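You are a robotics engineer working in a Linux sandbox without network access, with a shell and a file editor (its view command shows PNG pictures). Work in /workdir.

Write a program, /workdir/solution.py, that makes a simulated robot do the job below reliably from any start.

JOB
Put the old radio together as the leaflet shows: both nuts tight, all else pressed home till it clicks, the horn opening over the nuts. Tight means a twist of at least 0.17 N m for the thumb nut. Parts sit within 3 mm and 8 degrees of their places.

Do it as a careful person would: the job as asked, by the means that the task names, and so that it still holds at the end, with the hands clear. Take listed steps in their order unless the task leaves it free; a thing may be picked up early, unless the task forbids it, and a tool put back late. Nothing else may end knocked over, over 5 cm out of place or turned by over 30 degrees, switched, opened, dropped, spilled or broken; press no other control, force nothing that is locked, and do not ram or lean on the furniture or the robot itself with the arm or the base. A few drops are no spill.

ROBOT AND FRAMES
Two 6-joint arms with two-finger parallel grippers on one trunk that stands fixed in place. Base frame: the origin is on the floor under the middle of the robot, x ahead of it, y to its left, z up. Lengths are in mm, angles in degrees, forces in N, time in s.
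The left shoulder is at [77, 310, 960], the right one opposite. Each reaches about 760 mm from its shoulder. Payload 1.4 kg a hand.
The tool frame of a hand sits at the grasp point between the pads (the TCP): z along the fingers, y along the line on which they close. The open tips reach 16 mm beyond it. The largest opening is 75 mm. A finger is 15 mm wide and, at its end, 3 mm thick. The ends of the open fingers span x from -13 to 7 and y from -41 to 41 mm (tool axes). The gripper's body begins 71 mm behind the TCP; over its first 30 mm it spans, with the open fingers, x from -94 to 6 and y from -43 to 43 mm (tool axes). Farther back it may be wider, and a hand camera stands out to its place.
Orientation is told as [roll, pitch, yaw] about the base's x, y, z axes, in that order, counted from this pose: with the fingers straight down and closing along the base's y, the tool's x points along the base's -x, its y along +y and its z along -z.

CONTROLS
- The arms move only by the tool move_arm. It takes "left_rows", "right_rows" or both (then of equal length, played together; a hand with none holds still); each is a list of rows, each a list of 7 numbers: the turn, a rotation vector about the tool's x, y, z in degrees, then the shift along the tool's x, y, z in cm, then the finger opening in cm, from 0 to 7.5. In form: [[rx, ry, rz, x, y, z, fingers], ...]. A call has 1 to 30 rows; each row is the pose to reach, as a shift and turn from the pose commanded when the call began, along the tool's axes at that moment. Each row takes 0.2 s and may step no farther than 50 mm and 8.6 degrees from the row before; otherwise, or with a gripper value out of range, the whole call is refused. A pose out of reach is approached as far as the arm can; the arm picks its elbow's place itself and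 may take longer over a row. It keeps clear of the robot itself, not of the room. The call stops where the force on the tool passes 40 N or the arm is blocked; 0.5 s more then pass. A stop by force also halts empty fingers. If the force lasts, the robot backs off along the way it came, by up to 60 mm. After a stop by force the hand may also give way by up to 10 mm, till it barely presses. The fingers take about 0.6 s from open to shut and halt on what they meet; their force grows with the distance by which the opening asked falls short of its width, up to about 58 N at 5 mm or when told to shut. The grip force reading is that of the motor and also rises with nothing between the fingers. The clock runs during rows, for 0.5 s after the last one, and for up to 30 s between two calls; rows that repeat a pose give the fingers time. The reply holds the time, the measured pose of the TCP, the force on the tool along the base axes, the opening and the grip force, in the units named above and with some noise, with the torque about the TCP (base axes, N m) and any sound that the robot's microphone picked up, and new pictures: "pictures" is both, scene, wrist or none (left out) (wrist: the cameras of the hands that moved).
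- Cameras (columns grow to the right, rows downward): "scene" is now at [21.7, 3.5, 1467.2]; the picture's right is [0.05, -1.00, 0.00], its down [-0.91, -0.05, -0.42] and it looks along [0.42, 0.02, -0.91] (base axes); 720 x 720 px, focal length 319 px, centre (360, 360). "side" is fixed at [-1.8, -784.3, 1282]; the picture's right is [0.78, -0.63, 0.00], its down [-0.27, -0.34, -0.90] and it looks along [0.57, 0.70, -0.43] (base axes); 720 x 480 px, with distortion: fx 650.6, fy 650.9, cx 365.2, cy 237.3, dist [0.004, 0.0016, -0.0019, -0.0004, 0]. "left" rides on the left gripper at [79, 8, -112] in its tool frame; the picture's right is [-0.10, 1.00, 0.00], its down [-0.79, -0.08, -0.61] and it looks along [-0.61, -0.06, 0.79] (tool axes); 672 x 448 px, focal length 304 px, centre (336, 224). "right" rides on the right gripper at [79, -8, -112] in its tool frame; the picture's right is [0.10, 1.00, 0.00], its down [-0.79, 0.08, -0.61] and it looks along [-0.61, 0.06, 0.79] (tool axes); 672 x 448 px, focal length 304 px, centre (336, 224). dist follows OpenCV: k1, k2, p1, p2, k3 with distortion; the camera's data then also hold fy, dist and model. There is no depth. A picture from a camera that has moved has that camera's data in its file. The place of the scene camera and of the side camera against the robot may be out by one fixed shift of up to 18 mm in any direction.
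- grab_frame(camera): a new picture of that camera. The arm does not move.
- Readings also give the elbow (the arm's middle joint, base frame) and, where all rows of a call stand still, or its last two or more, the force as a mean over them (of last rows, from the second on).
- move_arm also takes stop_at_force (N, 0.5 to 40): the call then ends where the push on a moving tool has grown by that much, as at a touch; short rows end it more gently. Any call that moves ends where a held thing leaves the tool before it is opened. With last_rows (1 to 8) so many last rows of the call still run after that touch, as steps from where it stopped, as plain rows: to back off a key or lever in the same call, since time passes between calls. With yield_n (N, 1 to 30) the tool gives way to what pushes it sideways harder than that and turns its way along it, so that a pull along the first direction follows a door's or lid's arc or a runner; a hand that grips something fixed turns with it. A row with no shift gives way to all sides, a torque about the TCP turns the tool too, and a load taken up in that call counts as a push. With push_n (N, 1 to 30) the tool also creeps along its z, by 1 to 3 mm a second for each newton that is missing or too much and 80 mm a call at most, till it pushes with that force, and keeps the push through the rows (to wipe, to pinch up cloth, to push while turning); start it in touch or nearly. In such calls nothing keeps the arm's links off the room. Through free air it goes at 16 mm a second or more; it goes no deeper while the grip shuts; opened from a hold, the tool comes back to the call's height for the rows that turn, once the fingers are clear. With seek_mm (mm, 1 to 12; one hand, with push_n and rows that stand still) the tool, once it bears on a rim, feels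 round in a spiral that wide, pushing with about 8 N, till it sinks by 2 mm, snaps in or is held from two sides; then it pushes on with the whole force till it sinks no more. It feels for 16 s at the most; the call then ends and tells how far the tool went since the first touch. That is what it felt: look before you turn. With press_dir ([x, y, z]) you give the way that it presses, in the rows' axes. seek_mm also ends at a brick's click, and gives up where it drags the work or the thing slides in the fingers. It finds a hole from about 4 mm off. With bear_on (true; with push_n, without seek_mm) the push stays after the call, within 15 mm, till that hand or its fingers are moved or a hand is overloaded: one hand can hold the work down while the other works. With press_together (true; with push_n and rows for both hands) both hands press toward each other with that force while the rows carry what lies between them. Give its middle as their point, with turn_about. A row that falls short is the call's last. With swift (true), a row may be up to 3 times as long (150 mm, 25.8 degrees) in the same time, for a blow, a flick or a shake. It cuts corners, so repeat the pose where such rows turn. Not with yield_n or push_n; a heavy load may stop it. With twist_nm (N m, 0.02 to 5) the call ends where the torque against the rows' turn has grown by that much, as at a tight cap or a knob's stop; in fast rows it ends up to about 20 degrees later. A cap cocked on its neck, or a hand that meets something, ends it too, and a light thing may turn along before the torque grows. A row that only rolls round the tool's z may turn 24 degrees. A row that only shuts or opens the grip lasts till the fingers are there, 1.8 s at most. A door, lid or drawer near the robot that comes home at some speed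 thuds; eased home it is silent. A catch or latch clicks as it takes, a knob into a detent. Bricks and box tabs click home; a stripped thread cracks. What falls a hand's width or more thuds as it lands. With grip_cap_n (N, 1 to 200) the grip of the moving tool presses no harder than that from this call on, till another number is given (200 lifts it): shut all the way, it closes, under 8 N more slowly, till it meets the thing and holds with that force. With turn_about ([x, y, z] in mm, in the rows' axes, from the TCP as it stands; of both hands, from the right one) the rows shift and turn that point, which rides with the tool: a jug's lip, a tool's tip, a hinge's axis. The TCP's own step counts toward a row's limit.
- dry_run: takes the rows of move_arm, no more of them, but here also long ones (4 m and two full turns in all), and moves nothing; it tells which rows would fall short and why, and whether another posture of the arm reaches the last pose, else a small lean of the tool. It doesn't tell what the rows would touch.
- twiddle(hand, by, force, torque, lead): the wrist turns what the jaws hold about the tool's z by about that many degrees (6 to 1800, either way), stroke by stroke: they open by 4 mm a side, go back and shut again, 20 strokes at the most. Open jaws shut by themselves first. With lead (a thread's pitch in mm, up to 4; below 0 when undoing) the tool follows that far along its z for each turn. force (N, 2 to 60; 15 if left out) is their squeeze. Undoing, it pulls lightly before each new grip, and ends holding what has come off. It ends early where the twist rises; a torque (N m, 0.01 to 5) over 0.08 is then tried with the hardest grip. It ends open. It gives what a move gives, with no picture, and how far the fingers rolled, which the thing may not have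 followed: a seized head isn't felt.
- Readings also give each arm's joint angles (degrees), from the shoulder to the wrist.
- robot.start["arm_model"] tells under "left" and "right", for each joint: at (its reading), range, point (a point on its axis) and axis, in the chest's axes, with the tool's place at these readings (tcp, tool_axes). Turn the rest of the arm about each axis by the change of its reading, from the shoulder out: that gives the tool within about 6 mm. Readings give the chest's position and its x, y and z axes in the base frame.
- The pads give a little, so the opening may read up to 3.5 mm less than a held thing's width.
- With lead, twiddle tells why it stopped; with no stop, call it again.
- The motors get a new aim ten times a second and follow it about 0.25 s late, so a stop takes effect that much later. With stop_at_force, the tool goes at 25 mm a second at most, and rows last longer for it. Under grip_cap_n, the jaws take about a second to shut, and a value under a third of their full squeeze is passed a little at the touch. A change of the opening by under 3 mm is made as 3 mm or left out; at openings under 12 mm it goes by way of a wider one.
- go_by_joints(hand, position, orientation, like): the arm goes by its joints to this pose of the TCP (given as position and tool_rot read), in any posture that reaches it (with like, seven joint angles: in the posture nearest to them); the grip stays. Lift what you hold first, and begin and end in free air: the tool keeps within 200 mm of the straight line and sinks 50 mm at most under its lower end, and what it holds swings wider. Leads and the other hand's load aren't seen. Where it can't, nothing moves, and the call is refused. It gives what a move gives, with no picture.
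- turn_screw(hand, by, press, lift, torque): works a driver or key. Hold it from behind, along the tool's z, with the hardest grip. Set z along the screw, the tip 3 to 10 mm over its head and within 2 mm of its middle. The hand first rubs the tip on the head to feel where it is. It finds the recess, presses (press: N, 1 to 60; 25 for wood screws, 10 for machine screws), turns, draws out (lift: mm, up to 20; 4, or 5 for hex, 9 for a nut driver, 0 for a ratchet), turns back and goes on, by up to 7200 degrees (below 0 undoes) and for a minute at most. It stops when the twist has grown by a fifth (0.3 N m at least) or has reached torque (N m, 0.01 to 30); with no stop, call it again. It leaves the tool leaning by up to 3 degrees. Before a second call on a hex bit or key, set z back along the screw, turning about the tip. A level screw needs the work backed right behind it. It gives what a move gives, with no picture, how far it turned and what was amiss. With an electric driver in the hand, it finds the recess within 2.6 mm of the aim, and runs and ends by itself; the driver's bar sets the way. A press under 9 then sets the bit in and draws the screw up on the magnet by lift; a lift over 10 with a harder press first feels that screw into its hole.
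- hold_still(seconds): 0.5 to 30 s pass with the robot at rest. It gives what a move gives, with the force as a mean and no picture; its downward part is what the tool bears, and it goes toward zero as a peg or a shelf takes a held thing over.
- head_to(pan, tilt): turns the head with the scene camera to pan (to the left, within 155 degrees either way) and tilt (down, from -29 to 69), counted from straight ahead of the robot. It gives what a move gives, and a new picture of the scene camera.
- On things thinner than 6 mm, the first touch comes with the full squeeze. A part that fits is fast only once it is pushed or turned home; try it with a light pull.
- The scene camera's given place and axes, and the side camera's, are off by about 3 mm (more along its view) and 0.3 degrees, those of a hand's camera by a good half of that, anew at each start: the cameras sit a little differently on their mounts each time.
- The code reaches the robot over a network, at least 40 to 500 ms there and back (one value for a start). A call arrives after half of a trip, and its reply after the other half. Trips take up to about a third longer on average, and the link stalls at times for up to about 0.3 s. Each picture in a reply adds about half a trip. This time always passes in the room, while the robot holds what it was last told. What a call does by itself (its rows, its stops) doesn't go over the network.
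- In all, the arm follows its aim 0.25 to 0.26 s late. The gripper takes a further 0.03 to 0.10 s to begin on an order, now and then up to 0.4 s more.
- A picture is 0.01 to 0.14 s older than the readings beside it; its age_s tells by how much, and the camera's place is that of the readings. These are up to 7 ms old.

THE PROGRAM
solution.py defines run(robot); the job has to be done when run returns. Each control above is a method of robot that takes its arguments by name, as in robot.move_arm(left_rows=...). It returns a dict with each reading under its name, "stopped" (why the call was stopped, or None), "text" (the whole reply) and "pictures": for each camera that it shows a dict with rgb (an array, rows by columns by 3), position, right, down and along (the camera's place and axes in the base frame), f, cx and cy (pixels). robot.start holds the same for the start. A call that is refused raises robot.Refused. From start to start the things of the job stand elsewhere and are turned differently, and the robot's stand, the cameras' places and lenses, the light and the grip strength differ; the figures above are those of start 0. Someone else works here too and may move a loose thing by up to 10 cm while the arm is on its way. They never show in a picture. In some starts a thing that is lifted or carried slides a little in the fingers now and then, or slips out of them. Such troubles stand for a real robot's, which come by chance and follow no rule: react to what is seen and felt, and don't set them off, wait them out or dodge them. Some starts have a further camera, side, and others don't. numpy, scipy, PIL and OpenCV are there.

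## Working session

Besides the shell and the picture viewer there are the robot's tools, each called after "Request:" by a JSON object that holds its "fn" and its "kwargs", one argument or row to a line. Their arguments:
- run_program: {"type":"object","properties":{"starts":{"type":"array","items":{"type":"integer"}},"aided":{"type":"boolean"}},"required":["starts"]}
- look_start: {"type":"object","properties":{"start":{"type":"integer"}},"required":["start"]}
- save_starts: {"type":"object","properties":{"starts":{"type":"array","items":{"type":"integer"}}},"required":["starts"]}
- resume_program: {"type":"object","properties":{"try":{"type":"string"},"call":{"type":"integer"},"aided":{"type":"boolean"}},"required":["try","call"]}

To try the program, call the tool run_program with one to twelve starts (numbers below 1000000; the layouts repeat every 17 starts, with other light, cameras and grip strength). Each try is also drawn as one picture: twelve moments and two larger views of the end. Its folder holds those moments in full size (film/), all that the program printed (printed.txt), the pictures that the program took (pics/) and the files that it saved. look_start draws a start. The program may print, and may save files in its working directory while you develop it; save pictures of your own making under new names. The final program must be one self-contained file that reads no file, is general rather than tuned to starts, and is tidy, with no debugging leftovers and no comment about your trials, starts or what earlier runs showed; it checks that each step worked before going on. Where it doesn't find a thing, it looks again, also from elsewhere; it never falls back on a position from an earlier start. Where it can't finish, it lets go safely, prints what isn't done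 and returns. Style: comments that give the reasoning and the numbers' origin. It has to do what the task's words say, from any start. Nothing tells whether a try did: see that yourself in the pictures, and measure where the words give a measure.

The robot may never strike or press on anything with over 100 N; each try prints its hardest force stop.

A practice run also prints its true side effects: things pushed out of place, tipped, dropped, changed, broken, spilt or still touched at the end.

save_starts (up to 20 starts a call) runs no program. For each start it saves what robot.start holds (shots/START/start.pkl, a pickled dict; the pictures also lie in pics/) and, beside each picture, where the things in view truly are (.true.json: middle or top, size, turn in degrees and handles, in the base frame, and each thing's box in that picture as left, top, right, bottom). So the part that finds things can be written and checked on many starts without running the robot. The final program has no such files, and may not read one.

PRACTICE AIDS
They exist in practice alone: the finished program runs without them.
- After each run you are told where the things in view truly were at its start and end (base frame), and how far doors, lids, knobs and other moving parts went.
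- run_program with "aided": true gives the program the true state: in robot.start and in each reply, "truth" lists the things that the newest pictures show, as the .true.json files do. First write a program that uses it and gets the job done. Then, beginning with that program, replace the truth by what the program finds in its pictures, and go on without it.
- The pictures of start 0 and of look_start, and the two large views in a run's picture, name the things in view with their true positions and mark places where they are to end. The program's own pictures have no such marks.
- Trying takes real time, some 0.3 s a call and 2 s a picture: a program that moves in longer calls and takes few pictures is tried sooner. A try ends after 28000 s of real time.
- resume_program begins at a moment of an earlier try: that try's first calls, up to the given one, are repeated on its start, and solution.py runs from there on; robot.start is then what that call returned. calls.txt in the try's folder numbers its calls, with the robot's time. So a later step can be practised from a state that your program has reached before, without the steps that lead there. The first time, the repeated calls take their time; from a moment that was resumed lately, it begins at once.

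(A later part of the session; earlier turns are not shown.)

```bash
cd /workdir; cat src/b_models.py; cat src/z_debug.py; cat dev/x6.py; cat dev/build.sh
```

```text
# ---------------------------------------------------------------------------------------------
# The radio. Its sizes were measured in hand-camera pictures.
# The cabinet's frame lies in the middle of its panel: x toward the valves, y toward the coils.
# A part's frame lies at the end that goes in first, with z along the way that it comes out.
# ---------------------------------------------------------------------------------------------

PANEL_HEIGHT = 64
VALVE_SOCKETS = [(42, 135), (42, 75), (42, 15), (42, -45)]
HORN_SOCKET = (40, -122)
COIL_SOCKETS = [(-42, 140), (-42, 92)]
DIALS = [(-42, 35), (-42, -30)]
STUDS = [(-42, -88.4), (-42, -146.4)]


def cabinet_shape():
    shape = Shape(2).block((-80, -170, -12), (80, 170, 0), PANEL)
    shape.block((-84, -174, -54), (84, 174, -12), BROWN, edged=False)
    shape.block((-89, -179, -PANEL_HEIGHT), (89, 179, -54), BROWN, edged=False)
    for at, colour in zip(VALVE_SOCKETS, (RED, WHITE, BRASS, WHITE)):
        shape.ring((*at, 0), 13.6, 21.2, colour)
    shape.ring((*HORN_SOCKET, 0), 21, 26.2, BRASS)
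    for ((x, y), colour), pin in itertools.product(zip(COIL_SOCKETS, (GREEN, BLUE)), (-9, 9)):
        shape.ring((x + pin, y, 0), 2.7, 7.6, colour)
    for at, radius, colour in zip(DIALS, (22.1, 14.2), (BROWN, CREAM)):
        shape.ring((*at, 0), 0, radius, colour)
    for at in DIALS:
        shape.lathe([(0, 0, BRASS), (3, 0, BRASS), (3, 12, BRASS), (0, 13, BRASS)], shift((*at, 0)))
    for at in STUDS:
        shape.lathe([(r, z, BRASS) for r, z in [(0, 0), (7, 0), (7, 2.8), (5.8, 4), (3, 4), (3, 14.3),
                                                (0, 15)]], shift((*at, 0)))
    return shape.done()


def holder_shape():
    """Its top is hardly lighter than the table, so its shaded sides and its holes must tell."""
    shape = Shape(2).block((-35, -60, 0), (35, 60, 20), PINE)
    for skin in shape.skin:
        skin[skin[:, 2] < 19, 3] = BROWN
    for x, y in grid((-9, 9), (-29, 29)):
        shape.ring((x, y, 20), 0, 3, BROWN)
    return shape.done()


def link_shape():
    shape = Shape().block((-38, -8.9, 0), (38, 8.9, 2), BRASS)
    shape.block((-7.9, -6.9, 2), (7.9, 6.9, 17.6), BLACK, rounded=1.5)
    return shape.ring((-29, 0, 2), 0, 4, BLACK).ring((29, 0, 2), 0, 4, BLACK).done()


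def nut_shape():
    return Shape().lathe([(0, 0, BRASS), (6, 0, BRASS), (6, 5, BRASS), (12.4, 5, BRASS),
                          (12.4, 17, BRASS), (3, 17, BLACK), (0, 17, BLACK)]).done()


def knob_shape(skirt, colour):
    return Shape().lathe([(0, 0, colour), (skirt, 0, colour), (skirt, 2.7, colour),
                          (12.4, 3.5, colour), (12.4, 20.3, colour), (11, 23, colour),
                          (7, 23, BRASS), (0, 23, BRASS)]).done()


def valve_shape(colour):
    bulb = [(12.3, 22.4), (16.5, 40), (16.5, 57.6), (10.8, 69.3), (10.8, 81.5), (7, 86.2), (0, 87)]
    return Shape().lathe([(0, 0, BLACK), (12.8, 0, BLACK), (12.8, 22.3, colour)]
                         + [(r, z, colour) for r, z in bulb]).done()


def coil_shape(colour):
    shape = Shape().block((-8, -16, 11.5), (8, 16, 27.4), BLACK, rounded=1.5)
    shape.lathe([(14, -7, colour), (25.5, -7, colour), (25.5, 7, colour), (14, 7, colour)],
                shift((0, 0, 51)) @ turn(Y, 90))
    for y in (-9, 9):
        shape.lathe([(0, 0, BRASS), (1.4, 0.6, BRASS), (2, 2, BRASS), (2, 12.5, BRASS),
                     (0, 12.5, BRASS)], shift((0, y, 0)))
    return shape.done()


def horn_shape():
    """The bell opens along x."""
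    shape = Shape(2).lathe([(0, 0, BRASS), (19.8, 0, BRASS), (19.8, 27.2, BRASS), (0, 27.2, BRASS)])
    shape.pipe([(x, 0, z, r) for x, z, r in [
        (0, 27, 6.7), (0, 52, 7.2), (-1.4, 59, 7.4), (-5.4, 65, 7.5), (-33.9, 94.3, 8.4),
        (-38.2, 100.7, 8.7), (-39.6, 108, 9), (-39.6, 138.9, 10.4), (-37.3, 146, 10.7),
        (-31, 149.9, 11), (-26.6, 150.4, 11.3)]], BLACK)
    flare = [(0, -30), (9, -30), (11.3, -26.6), (13.6, -6), (19.4, 9), (26.3, 22), (38.3, 32.6)]
    rim = [(53.2, 40.1), (55.7, 40.1), (55.7, 42.7)]
    bell = [(r, z, BLACK) for r, z in flare] + [(r, z, BRASS) for r, z in rim]
    bell += [(53.2, 42.7, BLACK), (0, 42.7, BLACK)]
    return shape.lathe(bell, shift(150.4 * Z) @ turn(Y, 90)).done()


def pinches(width, middle, closing, in_tool=(0, 0, 4), cost=0.0):
    """The grips that close along `closing` on the part's point `middle`, from every side.

    That point comes to lie at `in_tool`. Each row: the tool's pose in the part, width, cost.
    """
    frame = shift(middle) @ swing(Y, unit(np.array(closing) + [1e-6, 0, 0]))
    tools = frame @ turn(Y, np.arange(0, 360, 10)) @ shift(-np.array(in_tool))
    return [(T, width, cost) for T in tools]


def around(axis, start, degrees):
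    return [carry(turn(axis, d), start) for d in degrees]


class Kind:
    """A sort of part: its shape, how it may lie on the table and how it may be gripped.

    fold:  how many turns about its z leave it looking the same (24 stands for round).
    downs: for each way that it may lie, roughly which of its directions points down. The first
           so many are `usual` and it may be laid down so; the others come only from a fall.
    """

    def __init__(self, name, shape, colour, fold, downs, grips=(), usual=1):
        self.name, self.shape, self.colour, self.round = name, shape, colour, fold == 24
        self.spins, self.usual = turn(Z, np.arange(fold) * 360 / fold), usual
        # The share of its edges that a true fit finds at the least. Chrome shows few of its own,
        # and a coil's ring makes up half of them whichever way its base points.
        self.least = {CHROME: 0.38, GREEN: 0.62, BLUE: 0.62}.get(colour, 0.5)
        # Against a neighbour it may lean any way: 36 directions are at most 20 degrees from any.
        up = np.linspace(-0.97, 0.97, 7 if self.round else 36)
        ways = carry(turn(Z, 137.5 * np.arange(len(up))) @ turn(Y, np.degrees(np.arccos(up))), Z)
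        self.leans = [self.posed(swing(way, -Z)) for way in ways]
        faces = ConvexHull(shape.points).equations
        self.rests = []
        for down in downs:
            # It settles on the face of its hull that lies that way from its middle.
            depth = -(faces[:, :3] @ shape.middle + faces[:, 3])
            face = np.argmax(faces[:, :3] @ np.array(down, float) / depth)
            self.rests.append(self.posed(swing(unit(faces[face, :3] + [1e-6, 0, 0]), -Z)))
        if grips:
            self.grips, self.widths, self.costs = map(np.array, zip(*grips))

    def posed(self, turned):
        """Its pose when it is turned so and touches a table at the origin."""
        T = turned @ shift(-self.shape.middle)
        return shift(-carry(T, self.shape.points)[:, 2].min() * Z) @ T

    def lying(self, at, step, rests=None):
        """Its poses on the table at `at`, turned in steps of so many degrees."""
        poses = []
        for rest in self.rests if rests is None else rests:
            span = 360 / len(self.spins) if abs(rest[2, 2]) > 0.99 else 360
            poses += list(shift(at) @ turn(Z, np.arange(0, span, step)) @ rest)
        return np.array(poses)


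# Low parts are taken with the fingertips, so that these stay 3 mm clear of what lies below.
# Grips that cost 6 are for a part that has fallen on its side or its head.
TIPS, VERY_TIPS = (2, 0, 9), (2, 0, 12)


def valve_kind(name, colour):
    # Its ends are too short to forgive a miss of some mm.
    grips = (pinches(33, (0, 0, 49), Y) + pinches(21.6, (0, 0, 77), Y, TIPS, 3.0)
             + pinches(25.6, (0, 0, 11), Y, TIPS, 2.0))
    return Kind(name, valve_shape(colour), colour, 24, [(1, 0, -0.5), -Z], grips, 2)


def knob_kind(name, skirt, colour):
    grips = pinches(24.8, (0, 0, 14), Y, TIPS) + pinches(2 * skirt, (0, 0, 1.4), Y, TIPS, 6.0)
    return Kind(name, knob_shape(skirt, colour), colour, 24, [-Z, Z, X], grips)


def coil_kind(name, colour):
    grips = pinches(16, (0, 0, 21), X, TIPS, 0.5) + pinches(14, (0, 0, 70), X, cost=0.5)
    grips += pinches(32, (0, 0, 19), Y, VERY_TIPS, 0.5) + pinches(32, (0, 0, 14), Y, VERY_TIPS, 1.0)
    for slant in (-40, -20, 0, 20, 40):
        grips += pinches(51, (0, 0, 51), carry(turn(X, slant), Y), VERY_TIPS, abs(slant) / 60)
    # With one finger in the ring the hand may stand any way round, which helps in a corner.
    for out in around(X, Z, range(-110, 111, 10)):
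        grips += pinches(14, 51 * Z + 18.5 * out, out, VERY_TIPS, 2.5)
    return Kind(name, coil_shape(colour), colour, 2, [X, Y], grips)


def horn_kind():
    grips = []
    for closing in around(Z, Y, range(0, 360, 15)):
        grips += pinches(14, (0, 0, 44), closing, (-2, 0, 2))
        grips += pinches(15.8, (-17, 0, 77), carry(turn(Y, -45), closing), (-2, 0, 2), 0.5)
        grips += pinches(19.3, (-40, 0, 122), closing, (-4, 0, -2), 1.0)
        grips += pinches(22.5, (-31, 0, 148), carry(turn(Y, 70), closing), (-2, 0, 2), 1.0)
        grips += pinches(26, (-19, 0, 150), carry(turn(Y, 90), closing), (-2, 0, 2), 2.5)
    downs = [(1, 0, 0.4), (-0.03, 0, -1), (1, 0, -0.5), Y, -Y]
    return Kind("horn", horn_shape(), BLACK, 1, downs, grips, 3)


CABINET = cabinet_shape()
HOLDER = Kind("coil holder", holder_shape(), BROWN, 2, [-Z])
LINK = Kind("link", link_shape(), BRASS, 2, [-Z, Y, Z],
            pinches(13.8, (0, 0, 12.5), Y, TIPS) + pinches(15.8, (0, 0, 12.5), X, TIPS)
            + pinches(15.8, (0, 0, 12), X, VERY_TIPS, 6.0) + pinches(17.8, (0, 0, 1), Y, TIPS, 6.0)
            + pinches(17.6, (0, 0, 8.8), Z, VERY_TIPS, 6.0))
NUT = Kind("thumb nut", nut_shape(), BRASS, 24, [-Z, Z, (1, 0, 0.1), (1, 0, -1)],
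           pinches(24.8, (0, 0, 12), Y, (1, 0, 9)) + pinches(24.8, (0, 0, 8.5), Y, VERY_TIPS, 6.0))
BROWN_KNOB, CREAM_KNOB = knob_kind("brown knob", 24, BROWN), knob_kind("cream knob", 16, CREAM)
RED_VALVE, GOLD_VALVE = valve_kind("red valve", RED), valve_kind("gold valve", BRASS)
SILVER_VALVE = valve_kind("silver valve", CHROME)
GREEN_COIL, BLUE_COIL = coil_kind("green coil", GREEN), coil_kind("blue coil", BLUE)
HORN = horn_kind()
PARTS = [LINK, NUT, NUT, BROWN_KNOB, CREAM_KNOB, RED_VALVE, SILVER_VALVE, GOLD_VALVE, SILVER_VALVE,
         GREEN_COIL, BLUE_COIL, HORN]


# Where each of these goes, in the leaflet's order: its socket, how far above the panel its lower
# end sits when home and when it first meets rim or pin, and its turn about the upright.
SEATS = ([(np.mean(STUDS, 0), 4, 15, 90)] + [(at, 6, 16, 0) for at in STUDS]
         + [(at, 0, 13, 0) for at in DIALS] + [(at, -11.5, 0, 0) for at in VALVE_SOCKETS]
         + [(at, -11.5, 0, 90) for at in COIL_SOCKETS] + [(HORN_SOCKET, -11.5, 0, 180)])
DEPTHS = [meets - home for _, home, meets, _ in SEATS]
SEATS = [shift((*at, home)) @ turn(Z, degrees) for at, home, _, degrees in SEATS]


import os, pickle, time, traceback
np.set_printoptions(precision=1, suppress=True, linewidth=200)
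_LOG = open("log.txt", "a")
_N = [0]


def say(*a):
    print("%6.1f" % (time.time() - _T0[0]), *a, file=_LOG, flush=True)


_T0 = [time.time()]


def _six(T):
    return "%s %s" % (T[:3, 3], turn_of(T))


def _overlay(view, items, name, text="", pad=25, size=(420, 320), flip=True):
    im = np.clip(view.rgb, 0, 255).astype(np.uint8)
    im[view.free == 0] = im[view.free == 0] * .75 + (0, 0, 40)
    uv = np.vstack([view.project(carry(T, s.edges(carry(inv(T), view.eye))[0]))[0] for s, T in items] + [np.zeros((0, 2))])
    wh = np.array(im.shape[1::-1])
    uv = uv[((uv >= 0) & (uv < wh)).all(1)]
    lo, hi = (np.zeros(2, int), wh) if len(uv) == 0 else (np.clip(uv.min(0) - pad, 0, wh - 20).astype(int), (uv.max(0) + pad).astype(int))
    im = im[lo[1]:hi[1], lo[0]:hi[0]]
    k = min(size[0] / im.shape[1], size[1] / im.shape[0])
    im = cv2.resize(im, None, fx=k, fy=k, interpolation=cv2.INTER_CUBIC)
    for a in np.round((uv - lo + .5) * k - .5).astype(int):
        if 0 <= a[0] < im.shape[1] and 0 <= a[1] < im.shape[0]:
            im[a[1]:a[1] + 1 + (k > 2), a[0]:a[0] + 1 + (k > 2)] = (0, 255, 255)
    im = np.ascontiguousarray(im[::-1, ::-1] if flip else im)
    _N[0] += 1
    cv2.putText(im, "%d %s %s" % (_N[0], name, text), (3, 13), 0, .45, (255, 255, 0), 1, cv2.LINE_AA)
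    os.makedirs("o", exist_ok=True)
    cv2.imwrite("o/%04d_%s.jpg" % (_N[0], name), im[:, :, ::-1], [1, 92])
    return "#%d" % _N[0]


def TRACE(what, *a):
    if what in ("socket", "loose", "held", "calibration", "seated", "horn"):
        text = " ".join("%.2f" % x for x in a[3:])
        say("  ", what, _overlay(a[0], [a[1:3]], what, text), text, a[2][:3, 3], "z", np.round(a[2][:3, 2], 2).tolist())
    elif what == "horns":
        for view, found in zip(a[0], a[3]):
            TRACE("horn", view, a[1], a[2], found)
    elif what == "survey":
        view = View(a[1])
        view.T = a[0].head_error @ view.T
        say(what, _overlay(view, a[0].standing(), what, size=(1100, 500), flip=False), "cabinet", _six(a[0].cabinet),
            [t.kind.name for t in a[0].things if t.T is None and t.place is None])
    elif what == "look":
        os.makedirs("looks", exist_ok=True)
        spy = a[1].robot
        pickle.dump(dict(_state(a[0], [a[1]]), hand=a[1].name, reply={k: v for k, v in a[1].reply.items() if k != "pictures"}, truth=spy.last.get("truth"),
                         picture=dict(spy.last["pictures"][a[1].name], rgb=cv2.imencode(".jpg", spy.last["pictures"][a[1].name]["rgb"][:, :, ::-1], [1, 98, cv2.IMWRITE_JPEG_SAMPLING_FACTOR, cv2.IMWRITE_JPEG_SAMPLING_FACTOR_444])[1])),
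                    open("looks/%04d.pkl" % spy.n, "wb"))
        say("   look", spy.n)
    elif what in ("dip", "light", "push"):
        arm, seat, r = a[0], a[1], a[0].reply
        if what == "push" and arm.held.kind is HORN and "truth" in arm.robot.start:
            truth = arm.robot.grab_frame(camera="left" if arm.name == "right" else "right").get("truth") or []
            a += ([(t["centre"], t["yaw"], t["tilt"]) for t in truth if "horn" in t["name"]], (arm.strained - seat @ inv(arm.grip))[:3, 3])
        say("   ", what, a[2:] if what == "push" else a[3], "->", (arm.part - seat)[:3, 3] - (0 if what == "push" else a[2] * Z), "turn", turn_of(arm.part @ inv(seat)), "F", r[arm.name + "_ft_force"], "T", r[arm.name + "_wrist_torque"], "lag", arm.command - arm.q, arm.heard)
    elif what == "lined up":
        say("  lined up: tilt %.0f" % angle(a[1].tool()[:3, 2], -Z), "eye", (inv(a[0].bench.cabinet) @ a[1].camera(a[1].q))[:3, 3] - (inv(a[0].bench.cabinet) @ a[2])[:3, 3], "gap", a[1].opening)
        if not a[3]:
            keep_state(a[0], "lined%d" % a[0].bench.things.index(a[1].held))
    elif what == "fitted":
        w, arm, thing = a
        view = w.bench.look(arm)
        cab = w.bench.find_socket(view, arm, thing.place[:3, 3])
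        if cab is not None:
            seat = cab @ thing.place
            T, found, _ = view.fit(thing.kind.shape, seat, seat, (2, 2, 2, 2, 2, 4), (3, 3, 2, 2, 1, 1, 1))
            TRACE("seated", view, thing.kind.shape, T, found)
            say("FITTED", thing.kind.name, "rel", _six(inv(seat) @ T), "truth", _truth_off(w, thing))
        keep_state(w, "done%d" % w.bench.things.index(thing))
    elif what == "nut":
        w, arm, thing, tight = a
        truth = []
        if tight or thing.turned > 1800:
            w.robot.grab_frame(camera=arm.name)
            truth = _truth_off(w, thing)
        say("  nut turned", thing.turned, "tight", tight, truth)
    elif what == "SETBACK" and not isinstance(a[0], Setback):
        say("SETBACK CRASH", "".join(traceback.format_exception(a[0])))
    elif what == "errors":
        say("  ", what, a[0].name, a[0].errors, "rms %.2f" % np.sqrt(np.mean(a[1] ** 2)))
    elif what == "plan":
        G = a[0].kind.grips[a[2]]
        say("PLAN", a[0].kind.name, "LR"[a[1]], "grip", a[2], "at", G[:3, 3], "z", np.round(G[:3, 2], 2).tolist(), "cost %.1f take %.1f put %.1f" % a[3:6], "final" if a[6] else "spare")
    else:
        say(" ", what, *[_six(x) if isinstance(x, np.ndarray) and x.shape == (4, 4) else "%s gap %.1f" % (x.name, x.opening) if isinstance(x, Arm)
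                         else x.kind.name if isinstance(x, Thing) else "%.2f" % x if isinstance(x, float) else x for x in a])


class Spy:
    """Logs every call and keeps the pictures' data."""

    def __init__(self, robot):
        self.robot, self.start, self.Refused, self.n, self.last = robot, robot.start, robot.Refused, 0, robot.start
        self.calls = open("replies.txt", "a")

    def __getattr__(self, name):
        def call(**kw):
            r = self.last = getattr(self.robot, name)(**kw)
            self.n += 1
            opts = {k: (len(v) if k.endswith("rows") and isinstance(v, list) else np.round(v, 2).tolist() if isinstance(v, list) else v) for k, v in kw.items()}
            print("=== %d %s %s\n%s" % (self.n, name, opts, r["text"]), file=self.calls, flush=True)
            if r.get("stopped"):
                say("  call", self.n, "STOPPED", r["stopped"])
            return r
        return call


def _state(bench, arms):
    return dict(bench={k: v for k, v in vars(bench).items() if k not in ("things", "before")}, things=[(t.T, t.place) for t in bench.things], turned=[t.turned for t in bench.things],
                arms=[dict(errors=a.errors, gap=a.gap, aim=a.aim, command=a.command, wood=a.wood, grip=a.grip, anchor=a.anchor, taken=a.taken, held=bench.things.index(a.held) if a.held else None) for a in arms])


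def _truth_off(w, thing):
    word = thing.kind.name.split()[-1]
    truth = w.robot.last.get("truth") or []
    return [(t["centre"], t["yaw"], t["tilt"]) for t in truth if word in t["name"] and np.linalg.norm((np.array(t["centre"]) - (w.bench.cabinet @ thing.place)[:3, 3])[:2]) < 30]


def keep_state(w, name):
    pickle.dump(dict(_state(w.bench, w.arms), before=w.bench.before.astype(np.uint8)), open("state_%s.pkl" % name, "wb"))
    say("STATE", name, "call", w.robot.n)


def load_state(w, path):
    state = pickle.load(open(path, "rb"))
    vars(w.bench).update(state["bench"])
    w.bench.before = state.get("before")
    for t, (T, place) in zip(w.bench.things, state["things"]):
        t.T, t.place = T, place
    for t, turned in zip(w.bench.things, state.get("turned", [])):
        t.turned = turned
    for a, s in zip(w.arms, state["arms"]):
        vars(a).update(s, held=None if s["held"] is None else w.bench.things[s["held"]])




def run(robot):
    w = Worker(Spy(robot))
    w.get_ready()
    keep_state(w, "ready")
    for n, thing in enumerate(w.bench.things[:12]):
        say("STEP", n, thing.kind.name)
        say("RESULT", n, w.mount(thing))
    w.stand_down()
    w.survey()
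#!/bin/bash
# build.sh [experiment file]  : debug build;   build.sh final : tidy build
cd /workdir
if [ "$1" = final ]; then cat src/[a-y]_*.py | grep -v '^ *TRACE(' > solution.py
else cat src/[a-y]_*.py src/z_debug.py $1 > solution.py; fi
python -m py_compile solution.py && rm -rf __pycache__ && wc -l solution.py
```

```bash
cd /workdir; grep -n -E "STEP|PLAN|SETBACK|RESULT|pulled|lined up|STOPPED" runs/026_start53/log.txt | cut -c1-200 | head -40
```

```text
46: 120.8 STEP 0 link
62: 135.3 PLAN link L grip 23 at [-0.   1.2 21.6] z [0.0, -0.34, -0.94] cost 3.2 take 1.2 put 2.0 final
97: 168.6   lined up: tilt 18 eye [111.9  -5.8 115.7] gap 14.8
111: 192.8 RESULT 0 True
112: 192.8 STEP 1 thumb nut
128: 205.4 PLAN thumb nut R grip 13 at [-6.3  0.  18.6] z [0.77, -0.0, -0.64] cost 17.2 take 5.3 put 11.9 final
180: 240.1   lined up: tilt 53 eye [ 64.3 127.1  38.1] gap 22.4
184: 258.4     push ('pulled', np.float64(4.455324413310905)) -> [-2.1 -0.5  9.2] turn [ -0.1   0.5 -43.2] F [12.0, 11.1, -7.5] T [-0.22, -0.02, -0.09] lag [ 0.1  0.3 -1.9  2.3 -0.4  0.6] 
193: 278.8   SETBACK it sits so in the fingers that they would hit the radio
204: 291.9   call 86 STOPPED stopped in row 3 (right hand): the force on the tool passed its limit at 40 N (the readings are from after the stop); the commanded pose is now the measured one
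205: 291.9   SETBACK the arm was stopped on its way
217: 303.5   call 89 STOPPED stopped in row 3 (right hand): the force on the tool passed its limit at 40 N (the readings are from after the stop); the commanded pose is now the measured one
218: 303.5   SETBACK the arm was stopped on its way
229: 312.8   call 92 STOPPED stopped in row 4 (right hand): the force on the tool passed its limit at 40 N (the readings are from after the stop); the commanded pose is now the measured one
230: 312.8   SETBACK the arm was stopped on its way
252: 338.3   call 97 STOPPED stopped in row 6 (right hand): the force on the tool changed by as much as was asked; the commanded pose now lies on the row's line, as far along as the tool got
253: 344.5   call 98 STOPPED stopped in row 5 (right hand): the force on the tool changed by as much as was asked; the commanded pose now lies on the row's line, as far along as the tool got
434: 474.2   SETBACK it is not to be found
435: 474.2 RESULT 1 False
436: 474.2 STEP 2 thumb nut
446: 487.9 PLAN thumb nut R grip 16 at [-2.1  0.  20.8] z [0.34, -0.0, -0.94] cost 8.6 take 4.7 put 3.8 final
452: 500.6   SETBACK the fingers met something
462: 515.8 PLAN thumb nut L grip 15 at [-3.6  0.  20.3] z [0.5, -0.0, -0.87] cost 7.5 take 3.2 put 4.3 final
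471: 535.8   SETBACK the fingers met something
485: 552.1 PLAN thumb nut R grip 16 at [-2.1  0.  20.8] z [0.34, -0.0, -0.94] cost 8.1 take 1.2 put 3.8 final
490: 558.7   SETBACK the fingers met something
500: 573.5 PLAN thumb nut L grip 15 at [-3.6  0.  20.3] z [0.5, -0.0, -0.87] cost 10.1 take 2.8 put 4.3 final
522: 611.7   SETBACK its place is not to be seen
557: 647.2 PLAN thumb nut L grip 18 at [ 1. -0. 21.] z [0.0, -0.0, -1.0] cost 7.1 take 1.1 put 4.5 final
576: 666.8   SETBACK its place is not to be seen
594: 705.0 PLAN thumb nut L grip 16 at [-2.1  0.  20.8] z [0.34, -0.0, -0.94] cost 9.6 take 1.4 put 3.3 final
606: 732.3   SETBACK its place is not to be seen
627: 771.2 PLAN thumb nut L grip 18 at [ 1. -0. 21.] z [0.0, -0.0, -1.0] cost 11.2 take 1.1 put 4.5 final
639: 793.2   SETBACK its place is not to be seen
661: 832.9 PLAN thumb nut L grip 20 at [ 4.  -0.  20.1] z [-0.34, 0.0, -0.94] cost 12.8 take 1.5 put 8.0 final
672: 852.7   SETBACK its place is not to be seen
695: 882.8 PLAN thumb nut L grip 21 at [ 5.4 -0.  19.3] z [-0.5, 0.0, -0.87] cost 13.9 take 1.5 put 8.4 final
707: 897.8   SETBACK its place is not to be seen
730: 929.3 PLAN thumb nut L grip 14 at [-5.   0.  19.5] z [0.64, -0.0, -0.77] cost 14.5 take 2.7 put 5.8 final
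758: 952.7   SETBACK its place is not to be seen
```

```bash
cd /workdir; for s in 62 54; do echo == $s; awk '/STEP 3/{exit} {print}' runs/026_start$s/log.txt | grep -E "STEP|PLAN|SETBACK|RESULT|pulled|lined up|STOPPED|nut turned" | cut -c1-190 | head -70; done
```

```text
== 62
 128.7 STEP 0 link
 146.2 PLAN link R grip 23 at [-0.   1.2 21.6] z [0.0, -0.34, -0.94] cost 2.9 take 1.4 put 1.6 final
 176.2   lined up: tilt 20 eye [-113.5   -7.9  112.1] gap 15.0
 203.1 RESULT 0 True
 203.1 STEP 1 thumb nut
 220.6 PLAN thumb nut R grip 15 at [-3.6  0.  20.3] z [0.5, -0.0, -0.87] cost 9.5 take 1.7 put 7.8 final
 254.8   lined up: tilt 30 eye [   6.5 -124.6   89.7] gap 23.0
 279.3     push ('pulled', np.float64(8.56781193046254)) -> [-0.7  1.5 16.1] turn [ -0.3   1.  -89. ] F [-2.9, -1.9, -2.0] T [0.02, -0.06, -0.02] lag [ 0.1 -0.2  0.5 -0.2 -0.1  0.1] 
 288.5   lined up: tilt 30 eye [   8.6 -124.1   96.2] gap 22.8
 313.6     push ('pulled', np.float64(5.453645996047953)) -> [-2.8 -0.9 13.5] turn [ -0.1   0.2 -89.2] F [-0.2, -1.0, -2.8] T [0.01, -0.03, -0.04] lag [ 0.1 -0.1 -0.5  0.2 -0.2  0.1] 
 323.6   lined up: tilt 31 eye [   5.8 -124.3   92.4] gap 22.8
 350.5     push ('pulled', np.float64(3.2261945660661695)) -> [-5.8  0.6 10.8] turn [ -1.    1.4 -88.8] F [-6.4, -5.1, -11.5] T [0.05, -0.23, -0.03] lag [-0.  -0.7  0.2  0.1 -0.1 -0.1] 
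 360.6 PLAN thumb nut R grip 15 at [-3.6  0.  20.3] z [0.5, -0.0, -0.87] cost 7.8 take 7.8 put 7.8 final
 382.1   nut turned 181 tight 0 []
 403.4   nut turned 271 tight 0 []
 428.2   nut turned 361 tight 0 []
 450.5   nut turned 451 tight 0 []
 470.6   nut turned 541 tight 0 []
 488.4   nut turned 631 tight 0 []
 510.1   nut turned 721 tight 0 []
 531.8   nut turned 811 tight 0 []
 550.6   nut turned 901 tight 0 []
 572.7   nut turned 991 tight 0 []
 588.3   nut turned 1081 tight 0 []
 611.9   nut turned 1171 tight 0 []
 629.2   call 175 STOPPED stopped in row 7 (right hand): the torque grew by the amount asked; the commanded pose is now the measured one
 645.1   nut turned 1213 tight 1 []
 679.7   nut turned 1261 tight 0 []
 701.6   nut turned 1351 tight 0 []
 724.3   nut turned 1441 tight 0 []
 747.4   nut turned 1531 tight 0 []
 775.8   nut turned 1621 tight 0 []
 790.7   call 223 STOPPED stopped in row 6 (right hand): the torque grew by the amount asked; the commanded pose is now the measured one
 803.5   nut turned 1652 tight 1 []
 837.4   nut turned 1711 tight 0 []
 848.5   call 244 STOPPED stopped in row 8 (right hand): the torque grew by the amount asked; the commanded pose is now the measured one
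 862.2   nut turned 1755 tight 1 []
 903.8   nut turned 1801 tight 0 []
 921.4   call 267 STOPPED stopped in row 7 (right hand): the torque grew by the amount asked; the commanded pose is now the measured one
 936.9   nut turned 1836 tight 1 []
 975.1   nut turned 1891 tight 0 []
1008.3   nut turned 1981 tight 0 []
1022.4   call 297 STOPPED stopped in row 9 (right hand): the torque grew by the amount asked; the commanded pose is now the measured one
1049.5   nut turned 2071 tight 0 []
1071.7   nut turned 2161 tight 0 []
1092.0   call 318 STOPPED stopped in row 11 (right hand): the torque grew by the amount asked; the commanded pose is now the measured one
1120.7   nut turned 2251 tight 0 []
1128.0   call 331 STOPPED stopped in row 2 (right hand): the torque grew by the amount asked; the commanded pose is now the measured one
1136.9   nut turned 2257 tight 1 []
1155.0   nut turned 2263 tight 2 []
1155.0 RESULT 1 True
1155.0 STEP 2 thumb nut
1170.4 PLAN thumb nut R grip 16 at [-2.1  0.  20.8] z [0.34, -0.0, -0.94] cost 5.3 take 1.4 put 3.9 final
1188.3   call 358 STOPPED stopped in row 6 (right hand): the held thing left the tool; the commanded pose is now the measured one
1188.3   SETBACK it slipped out of the fingers
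1265.4   SETBACK it is not to be found
1356.1   SETBACK it is not to be found
1476.2   SETBACK it is not to be found
1567.9   SETBACK it is not to be found
1567.9 RESULT 2 False
== 54
 130.0 STEP 0 link
 147.2 PLAN link R grip 9 at [ 0.4 -0.  21.7] z [0.17, -0.0, -0.98] cost 3.1 take 2.1 put 1.0 final
 176.6   lined up: tilt 10 eye [  7.3 -94.1 130.2] gap 12.9
 193.1   lined up: tilt 10 eye [  9.8 -93.5 131.3] gap 12.9
 213.1   lined up: tilt 10 eye [  9.1 -93.2 130.2] gap 12.9
 235.9 RESULT 0 True
 235.9 STEP 1 thumb nut
 252.4 PLAN thumb nut R grip 20 at [ 4.  -0.  20.1] z [-0.34, 0.0, -0.94] cost 10.1 take 2.0 put 8.1 final
 307.0   lined up: tilt 27 eye [ 12.7  -3.3 167.4] gap 23.8
 325.7     push ('pulled', np.float64(6.869151480799019)) -> [ 1.   3.8 13.6] turn [  0.3   0.4 -44.7] F [2.4, 1.2, -1.7] T [0.03, 0.04, 0.03] lag [-0.  -0.9  1.4 -0.5 -0.2 -0.3] 
 331.2   lined up: tilt 27 eye [ 13.2  -0.9 171.4] gap 23.8
 349.6     push ('pulled', np.float64(7.6411273190583415)) -> [ 1.7 -0.7 15.2] turn [ -0.1   0.5 -44.1] F [-2.3, -2.5, -1.8] T [0.0, -0.07, -0.03] lag [-0.1 -0.3  0.3  0.1  0.2  0. ] 
 356.8   lined up: tilt 26 eye [ 15.2  -5.  169.2] gap 23.8
 376.6     push ('pulled', np.float64(2.932254401352111)) -> [-2.2  3.5  9.5] turn [  0.4   1.4 -43.4] F [4.2, 2.2, -4.9] T [-0.09, -0.1, -0.03] lag [ 0.  -0.6  0.1  0.2 -0.7  0. ] 
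 384.2 PLAN thumb nut R grip 16 at [-2.1  0.  20.8] z [0.34, -0.0, -0.94] cost 3.3 take 3.3 put 3.3 final
 406.8   nut turned 226 tight 0 []
 435.6   nut turned 406 tight 0 []
 460.4   nut turned 586 tight 0 []
 487.4   nut turned 766 tight 0 []
 516.7   nut turned 946 tight 0 []
 548.6   nut turned 1126 tight 0 []
 575.4   nut turned 1306 tight 0 []
 601.5   nut turned 1486 tight 0 []
 638.5   nut turned 1666 tight 0 []
 683.4   nut turned 1846 tight 0 []
 717.6   nut turned 2026 tight 0 []
 757.7   nut turned 2206 tight 0 []
 770.6   call 192 STOPPED stopped in row 3 (right hand): the torque grew by the amount asked; the commanded pose is now the measured one
 786.3   call 198 STOPPED stopped in row 3 (right hand): the torque grew by the amount asked; the commanded pose is now the measured one
 798.3   nut turned 2238 tight 1 []
 816.4   nut turned 2244 tight 2 []
 816.4 RESULT 1 True
 816.4 STEP 2 thumb nut
 857.2   SETBACK no hand's camera gets a view of it
 867.9   SETBACK no hand's camera gets a view of it
 875.4   SETBACK no hand's camera gets a view of it
 882.6   SETBACK no hand's camera gets a view of it
 889.8   SETBACK no hand's camera gets a view of it
 889.8 RESULT 2 False
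```

```bash
cd /workdir; awk '/nut turned 1171/{p=1} p{print} /nut turned 1351/{exit}' runs/026_start62/log.txt | cut -c1-200 | head -60
```

```text
 611.9   nut turned 1171 tight 0 []
 615.3    look 172
 615.9    socket #119 0.84 [592.5  61.8 812.4] z [0.0, -0.0, 1.0]
 620.7   regrip 12 right gap 22.4 [-0.3  1.7 -0.7] [ 0.3  0.1 -0.1] [7.7, 2.9, 0.5]
 629.2   call 175 STOPPED stopped in row 7 (right hand): the torque grew by the amount asked; the commanded pose is now the measured one
 629.2   wring 33 right gap 22.4 [0.2 0.1 0. ] [-5.3, -2.1, 0.2] 52.80 
 632.8   wring 36 right gap 22.4 [ 0.2 -0.3  0.2] [-7.1, -2.7, -7.6] 53.20 
 636.4   wring 39 right gap 22.4 [ 0.1 -0.1  0.4] [8.1, 3.1, -1.5] 53.50 
 639.9   wring 42 right gap 22.4 [ 0.1 -0.2  0.6] [9.3, 3.7, -1.6] 53.20 
 645.1   nut turned 1213 tight 1 []
 648.3    look 183
 649.0    socket #120 0.84 [591.3  62.  812.6] z [0.0, -0.0, 1.0]
 655.3   regrip 13 right gap 22.4 [-1.4  1.9 -0.5] [ 0.2  0.1 -0.4] [-5.0, -2.8, 0.6]
 657.9   wring 3 right gap 22.4 [-0.1 -0.1  0.1] [8.5, 4.9, -1.0] 53.00 
 661.4   wring 6 right gap 22.4 [-0.1  0.   0. ] [5.2, 2.0, -1.1] 52.90 
 664.6   wring 9 right gap 22.4 [-0.1  0.1  0.1] [6.3, 4.0, -1.4] 53.00 
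 668.1   wring 12 right gap 22.4 [-0.1  0.   0.1] [6.0, 4.0, 0.1] 52.60 
 671.2   wring 15 right gap 22.4 [ 0.1 -0.2  0.1] [-5.1, -2.7, -4.1] 53.40 
 676.3   wring 48 right gap 22.4 [-0.   0.1  0. ] [2.1, 1.2, -1.7] 52.70 
 679.7   nut turned 1261 tight 0 []
 685.7   regrip 14 right gap 22.4 [-1.4  1.9 -0.5] [ 0.2  0.1 -0.4] [-8.2, -4.3, 0.8]
 696.6   wring 90 right gap 22.4 [ 0.  -0.   0.1] [-6.6, -4.1, -2.4] 53.30 
 701.6   nut turned 1351 tight 0 []
```

```bash
cd /workdir; for d in runs/02[3-6]_*; do awk -v d=$d '/STEP 3/{exit} /STEP [12]/{s=$3} /PLAN thumb/{print d, s, $0}' $d/log.txt | cut -c1-170 | head -8; done | grep -v start53
```

```text
runs/023_start44 1  158.8 PLAN thumb nut R grip 16 at [-2.1  0.  20.8] z [0.34, -0.0, -0.94] cost 4.7 take 1.4 put 3.3 final
runs/023_start44 1  212.2 PLAN thumb nut R grip 16 at [-2.1  0.  20.8] z [0.34, -0.0, -0.94] cost 3.3 take 3.3 put 3.3 final
runs/023_start44 2  472.2 PLAN thumb nut R grip 16 at [-2.1  0.  20.8] z [0.34, -0.0, -0.94] cost 4.7 take 1.4 put 3.3 final
runs/023_start44 2  490.1 PLAN thumb nut R grip 18 at [ 1. -0. 21.] z [0.0, -0.0, -1.0] cost 7.3 take 1.3 put 4.8 final
runs/023_start44 2  530.2 PLAN thumb nut R grip 13 at [-6.3  0.  18.6] z [0.77, -0.0, -0.64] cost 5.5 take 4.7 put 4.7 final
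runs/023_start44 2  735.4 PLAN thumb nut R grip 18 at [ 1. -0. 21.] z [0.0, -0.0, -1.0] cost 6.3 take 4.8 put 4.8 final
runs/023_start44 2  739.0 PLAN thumb nut R grip 14 at [-5.   0.  19.5] z [0.64, -0.0, -0.77] cost 8.0 take 4.6 put 4.6 final
runs/023_start44 2  842.1 PLAN thumb nut R grip 21 at [ 5.4 -0.  19.3] z [-0.5, 0.0, -0.87] cost 8.5 take 7.4 put 7.4 final
runs/023_start45 1  151.6 PLAN thumb nut R grip 15 at [-3.6  0.  20.3] z [0.5, -0.0, -0.87] cost 8.7 take 1.7 put 7.0 final
runs/023_start45 1  318.4 PLAN thumb nut L grip 13 at [-6.3  0.  18.6] z [0.77, -0.0, -0.64] cost 4.7 take 4.7 put 4.7 final
runs/023_start45 2  720.1 PLAN thumb nut R grip 16 at [-2.1  0.  20.8] z [0.34, -0.0, -0.94] cost 5.3 take 1.4 put 3.9 final
runs/023_start45 2  760.4 PLAN thumb nut R grip 16 at [-2.1  0.  20.8] z [0.34, -0.0, -0.94] cost 3.9 take 3.9 put 3.9 final
runs/023_start46 1  143.3 PLAN thumb nut R grip 16 at [-2.1  0.  20.8] z [0.34, -0.0, -0.94] cost 4.8 take 1.4 put 3.3 final
runs/023_start46 1  187.0 PLAN thumb nut R grip 16 at [-2.1  0.  20.8] z [0.34, -0.0, -0.94] cost 3.3 take 3.3 put 3.3 final
runs/023_start46 2  434.6 PLAN thumb nut R grip 16 at [-2.1  0.  20.8] z [0.34, -0.0, -0.94] cost 5.8 take 2.5 put 3.3 final
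runs/023_start46 2  477.6 PLAN thumb nut R grip 16 at [-2.1  0.  20.8] z [0.34, -0.0, -0.94] cost 3.3 take 3.3 put 3.3 final
runs/023_start47 1  151.2 PLAN thumb nut L grip 16 at [-2.1  0.  20.8] z [0.34, -0.0, -0.94] cost 4.7 take 1.3 put 3.3 final
runs/023_start47 1  193.8 PLAN thumb nut L grip 16 at [-2.1  0.  20.8] z [0.34, -0.0, -0.94] cost 3.3 take 3.3 put 3.3 final
runs/023_start47 2  445.5 PLAN thumb nut R grip 16 at [-2.1  0.  20.8] z [0.34, -0.0, -0.94] cost 5.3 take 1.4 put 3.9 final
runs/023_start47 2  486.1 PLAN thumb nut R grip 16 at [-2.1  0.  20.8] z [0.34, -0.0, -0.94] cost 3.9 take 3.9 put 3.9 final
runs/024_start55 1  145.4 PLAN thumb nut R grip 16 at [-2.1  0.  20.8] z [0.34, -0.0, -0.94] cost 4.7 take 1.3 put 3.3 final
runs/024_start55 1  193.4 PLAN thumb nut R grip 16 at [-2.1  0.  20.8] z [0.34, -0.0, -0.94] cost 3.3 take 3.3 put 3.3 final
runs/024_start55 2  486.4 PLAN thumb nut R grip 16 at [-2.1  0.  20.8] z [0.34, -0.0, -0.94] cost 4.7 take 1.4 put 3.3 final
runs/024_start55 2  535.7 PLAN thumb nut R grip 16 at [-2.1  0.  20.8] z [0.34, -0.0, -0.94] cost 3.3 take 3.3 put 3.3 final
runs/024_start56 1  134.5 PLAN thumb nut R grip 16 at [-2.1  0.  20.8] z [0.34, -0.0, -0.94] cost 4.7 take 1.4 put 3.3 final
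runs/024_start56 1  174.6 PLAN thumb nut R grip 16 at [-2.1  0.  20.8] z [0.34, -0.0, -0.94] cost 3.3 take 3.3 put 3.3 final
runs/024_start56 2  440.4 PLAN thumb nut R grip 16 at [-2.1  0.  20.8] z [0.34, -0.0, -0.94] cost 4.6 take 1.3 put 3.3 final
runs/024_start56 2  453.8 PLAN thumb nut R grip 16 at [-2.1  0.  20.8] z [0.34, -0.0, -0.94] cost 5.4 take 1.4 put 3.3 final
runs/024_start56 2  500.1 PLAN thumb nut R grip 16 at [-2.1  0.  20.8] z [0.34, -0.0, -0.94] cost 4.1 take 3.3 put 3.3 final
runs/024_start57 1  134.3 PLAN thumb nut R grip 16 at [-2.1  0.  20.8] z [0.34, -0.0, -0.94] cost 4.7 take 1.4 put 3.3 final
runs/024_start57 1  174.2 PLAN thumb nut R grip 16 at [-2.1  0.  20.8] z [0.34, -0.0, -0.94] cost 3.3 take 3.3 put 3.3 final
runs/024_start57 2  443.5 PLAN thumb nut R grip 16 at [-2.1  0.  20.8] z [0.34, -0.0, -0.94] cost 5.2 take 1.4 put 3.8 final
runs/024_start57 2  483.4 PLAN thumb nut R grip 16 at [-2.1  0.  20.8] z [0.34, -0.0, -0.94] cost 3.8 take 3.8 put 3.8 final
runs/024_start58 1  138.9 PLAN thumb nut R grip 16 at [-2.1  0.  20.8] z [0.34, -0.0, -0.94] cost 6.5 take 1.4 put 5.0 final
runs/024_start58 1  179.4 PLAN thumb nut R grip 16 at [-2.1  0.  20.8] z [0.34, -0.0, -0.94] cost 5.0 take 5.0 put 5.0 final
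runs/024_start58 2  598.9 PLAN thumb nut R grip 15 at [-3.6  0.  20.3] z [0.5, -0.0, -0.87] cost 7.7 take 2.4 put 5.3 final
runs/024_start58 2  641.9 PLAN thumb nut R grip 16 at [-2.1  0.  20.8] z [0.34, -0.0, -0.94] cost 3.9 take 3.9 put 3.9 final
runs/025_start48 1  172.5 PLAN thumb nut R grip 16 at [-2.1  0.  20.8] z [0.34, -0.0, -0.94] cost 4.8 take 1.4 put 3.4 final
runs/025_start48 1  212.3 PLAN thumb nut R grip 16 at [-2.1  0.  20.8] z [0.34, -0.0, -0.94] cost 3.4 take 3.4 put 3.4 final
runs/025_start48 2  462.2 PLAN thumb nut R grip 16 at [-2.1  0.  20.8] z [0.34, -0.0, -0.94] cost 4.7 take 1.4 put 3.3 final
runs/025_start48 2  501.5 PLAN thumb nut R grip 16 at [-2.1  0.  20.8] z [0.34, -0.0, -0.94] cost 3.3 take 3.3 put 3.3 final
runs/025_start49 1  148.1 PLAN thumb nut R grip 16 at [-2.1  0.  20.8] z [0.34, -0.0, -0.94] cost 4.7 take 1.4 put 3.3 final
runs/025_start49 1  192.2 PLAN thumb nut R grip 16 at [-2.1  0.  20.8] z [0.34, -0.0, -0.94] cost 3.3 take 3.3 put 3.3 final
runs/025_start49 2  450.3 PLAN thumb nut R grip 16 at [-2.1  0.  20.8] z [0.34, -0.0, -0.94] cost 4.7 take 1.4 put 3.3 final
runs/025_start49 2  501.7 PLAN thumb nut R grip 16 at [-2.1  0.  20.8] z [0.34, -0.0, -0.94] cost 3.3 take 3.3 put 3.3 final
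runs/025_start59 1  134.4 PLAN thumb nut R grip 16 at [-2.1  0.  20.8] z [0.34, -0.0, -0.94] cost 5.2 take 1.4 put 3.8 final
runs/025_start59 1  165.8 PLAN thumb nut R grip 16 at [-2.1  0.  20.8] z [0.34, -0.0, -0.94] cost 3.8 take 3.8 put 3.8 final
runs/025_start59 2  420.9 PLAN thumb nut R grip 16 at [-2.1  0.  20.8] z [0.34, -0.0, -0.94] cost 4.7 take 1.3 put 3.3 final
runs/025_start59 2  462.6 PLAN thumb nut R grip 16 at [-2.1  0.  20.8] z [0.34, -0.0, -0.94] cost 3.3 take 3.3 put 3.3 final
runs/025_start60 1  135.4 PLAN thumb nut R grip 16 at [-2.1  0.  20.8] z [0.34, -0.0, -0.94] cost 4.7 take 1.4 put 3.3 final
runs/025_start60 1  179.1 PLAN thumb nut R grip 16 at [-2.1  0.  20.8] z [0.34, -0.0, -0.94] cost 3.3 take 3.3 put 3.3 final
runs/025_start60 2  420.5 PLAN thumb nut R grip 16 at [-2.1  0.  20.8] z [0.34, -0.0, -0.94] cost 5.2 take 1.4 put 3.8 final
runs/025_start60 2  461.7 PLAN thumb nut R grip 16 at [-2.1  0.  20.8] z [0.34, -0.0, -0.94] cost 3.8 take 3.8 put 3.8 final
runs/026_start50 1  206.3 PLAN thumb nut R grip 17 at [-0.6  0.  21. ] z [0.17, -0.0, -0.98] cost 5.2 take 1.3 put 3.9 final
runs/026_start50 1  282.7 PLAN thumb nut R grip 16 at [-2.1  0.  20.8] z [0.34, -0.0, -0.94] cost 3.8 take 3.8 put 3.8 final
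runs/026_start50 2  758.4 PLAN thumb nut R grip 15 at [-3.6  0.  20.3] z [0.5, -0.0, -0.87] cost 10.7 take 2.5 put 8.3 final
runs/026_start50 2  833.9 PLAN thumb nut R grip 16 at [-2.1  0.  20.8] z [0.34, -0.0, -0.94] cost 3.8 take 3.8 put 3.8 final
runs/026_start51 1  219.2 PLAN thumb nut R grip 16 at [-2.1  0.  20.8] z [0.34, -0.0, -0.94] cost 5.3 take 1.5 put 3.8 final
runs/026_start51 1  293.5 PLAN thumb nut R grip 16 at [-2.1  0.  20.8] z [0.34, -0.0, -0.94] cost 3.8 take 3.8 put 3.8 final
runs/026_start51 2  799.4 PLAN thumb nut R grip 16 at [-2.1  0.  20.8] z [0.34, -0.0, -0.94] cost 4.7 take 1.4 put 3.3 final
runs/026_start51 2  855.9 PLAN thumb nut R grip 16 at [-2.1  0.  20.8] z [0.34, -0.0, -0.94] cost 3.3 take 3.3 put 3.3 final
runs/026_start52 1  205.9 PLAN thumb nut R grip 16 at [-2.1  0.  20.8] z [0.34, -0.0, -0.94] cost 4.7 take 1.4 put 3.3 final
runs/026_start52 1  232.3 PLAN thumb nut R grip 16 at [-2.1  0.  20.8] z [0.34, -0.0, -0.94] cost 5.5 take 1.4 put 3.3 final
runs/026_start52 1  259.7 PLAN thumb nut R grip 18 at [ 1. -0. 21.] z [0.0, -0.0, -1.0] cost 6.8 take 1.2 put 4.2 final
runs/026_start52 1  338.8 PLAN thumb nut R grip 18 at [ 1. -0. 21.] z [0.0, -0.0, -1.0] cost 5.6 take 4.2 put 4.2 final
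runs/026_start52 2  746.2 PLAN thumb nut R grip 16 at [-2.1  0.  20.8] z [0.34, -0.0, -0.94] cost 5.8 take 2.0 put 3.8 final
runs/026_start52 2  801.2 PLAN thumb nut R grip 16 at [-2.1  0.  20.8] z [0.34, -0.0, -0.94] cost 3.8 take 3.8 put 3.8 final
runs/026_start54 1  252.4 PLAN thumb nut R grip 20 at [ 4.  -0.  20.1] z [-0.34, 0.0, -0.94] cost 10.1 take 2.0 put 8.1 final
runs/026_start54 1  384.2 PLAN thumb nut R grip 16 at [-2.1  0.  20.8] z [0.34, -0.0, -0.94] cost 3.3 take 3.3 put 3.3 final
runs/026_start62 1  220.6 PLAN thumb nut R grip 15 at [-3.6  0.  20.3] z [0.5, -0.0, -0.87] cost 9.5 take 1.7 put 7.8 final
runs/026_start62 1  360.6 PLAN thumb nut R grip 15 at [-3.6  0.  20.3] z [0.5, -0.0, -0.87] cost 7.8 take 7.8 put 7.8 final
runs/026_start62 2 1170.4 PLAN thumb nut R grip 16 at [-2.1  0.  20.8] z [0.34, -0.0, -0.94] cost 5.3 take 1.4 put 3.9 final
runs/026_start65 1  265.3 PLAN thumb nut R grip 16 at [-2.1  0.  20.8] z [0.34, -0.0, -0.94] cost 4.7 take 1.4 put 3.3 final
runs/026_start65 1  335.4 PLAN thumb nut R grip 16 at [-2.1  0.  20.8] z [0.34, -0.0, -0.94] cost 3.3 take 3.3 put 3.3 final
runs/026_start65 2  790.8 PLAN thumb nut R grip 16 at [-2.1  0.  20.8] z [0.34, -0.0, -0.94] cost 4.7 take 1.4 put 3.3 final
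runs/026_start65 2  864.0 PLAN thumb nut R grip 16 at [-2.1  0.  20.8] z [0.34, -0.0, -0.94] cost 3.3 take 3.3 put 3.3 final
runs/026_start67 1  194.5 PLAN thumb nut R grip 17 at [-0.6  0.  21. ] z [0.17, -0.0, -0.98] cost 5.1 take 1.3 put 3.9 final
runs/026_start67 1  214.1 PLAN thumb nut R grip 16 at [-2.1  0.  20.8] z [0.34, -0.0, -0.94] cost 5.7 take 1.4 put 3.8 final
runs/026_start67 1  286.1 PLAN thumb nut R grip 16 at [-2.1  0.  20.8] z [0.34, -0.0, -0.94] cost 4.3 take 3.8 put 3.8 final
runs/026_start67 2  772.3 PLAN thumb nut R grip 18 at [ 1. -0. 21.] z [0.0, -0.0, -1.0] cost 9.3 take 4.0 put 5.3 final
runs/026_start67 2  849.2 PLAN thumb nut R grip 16 at [-2.1  0.  20.8] z [0.34, -0.0, -0.94] cost 3.8 take 3.8 put 3.8 final
```

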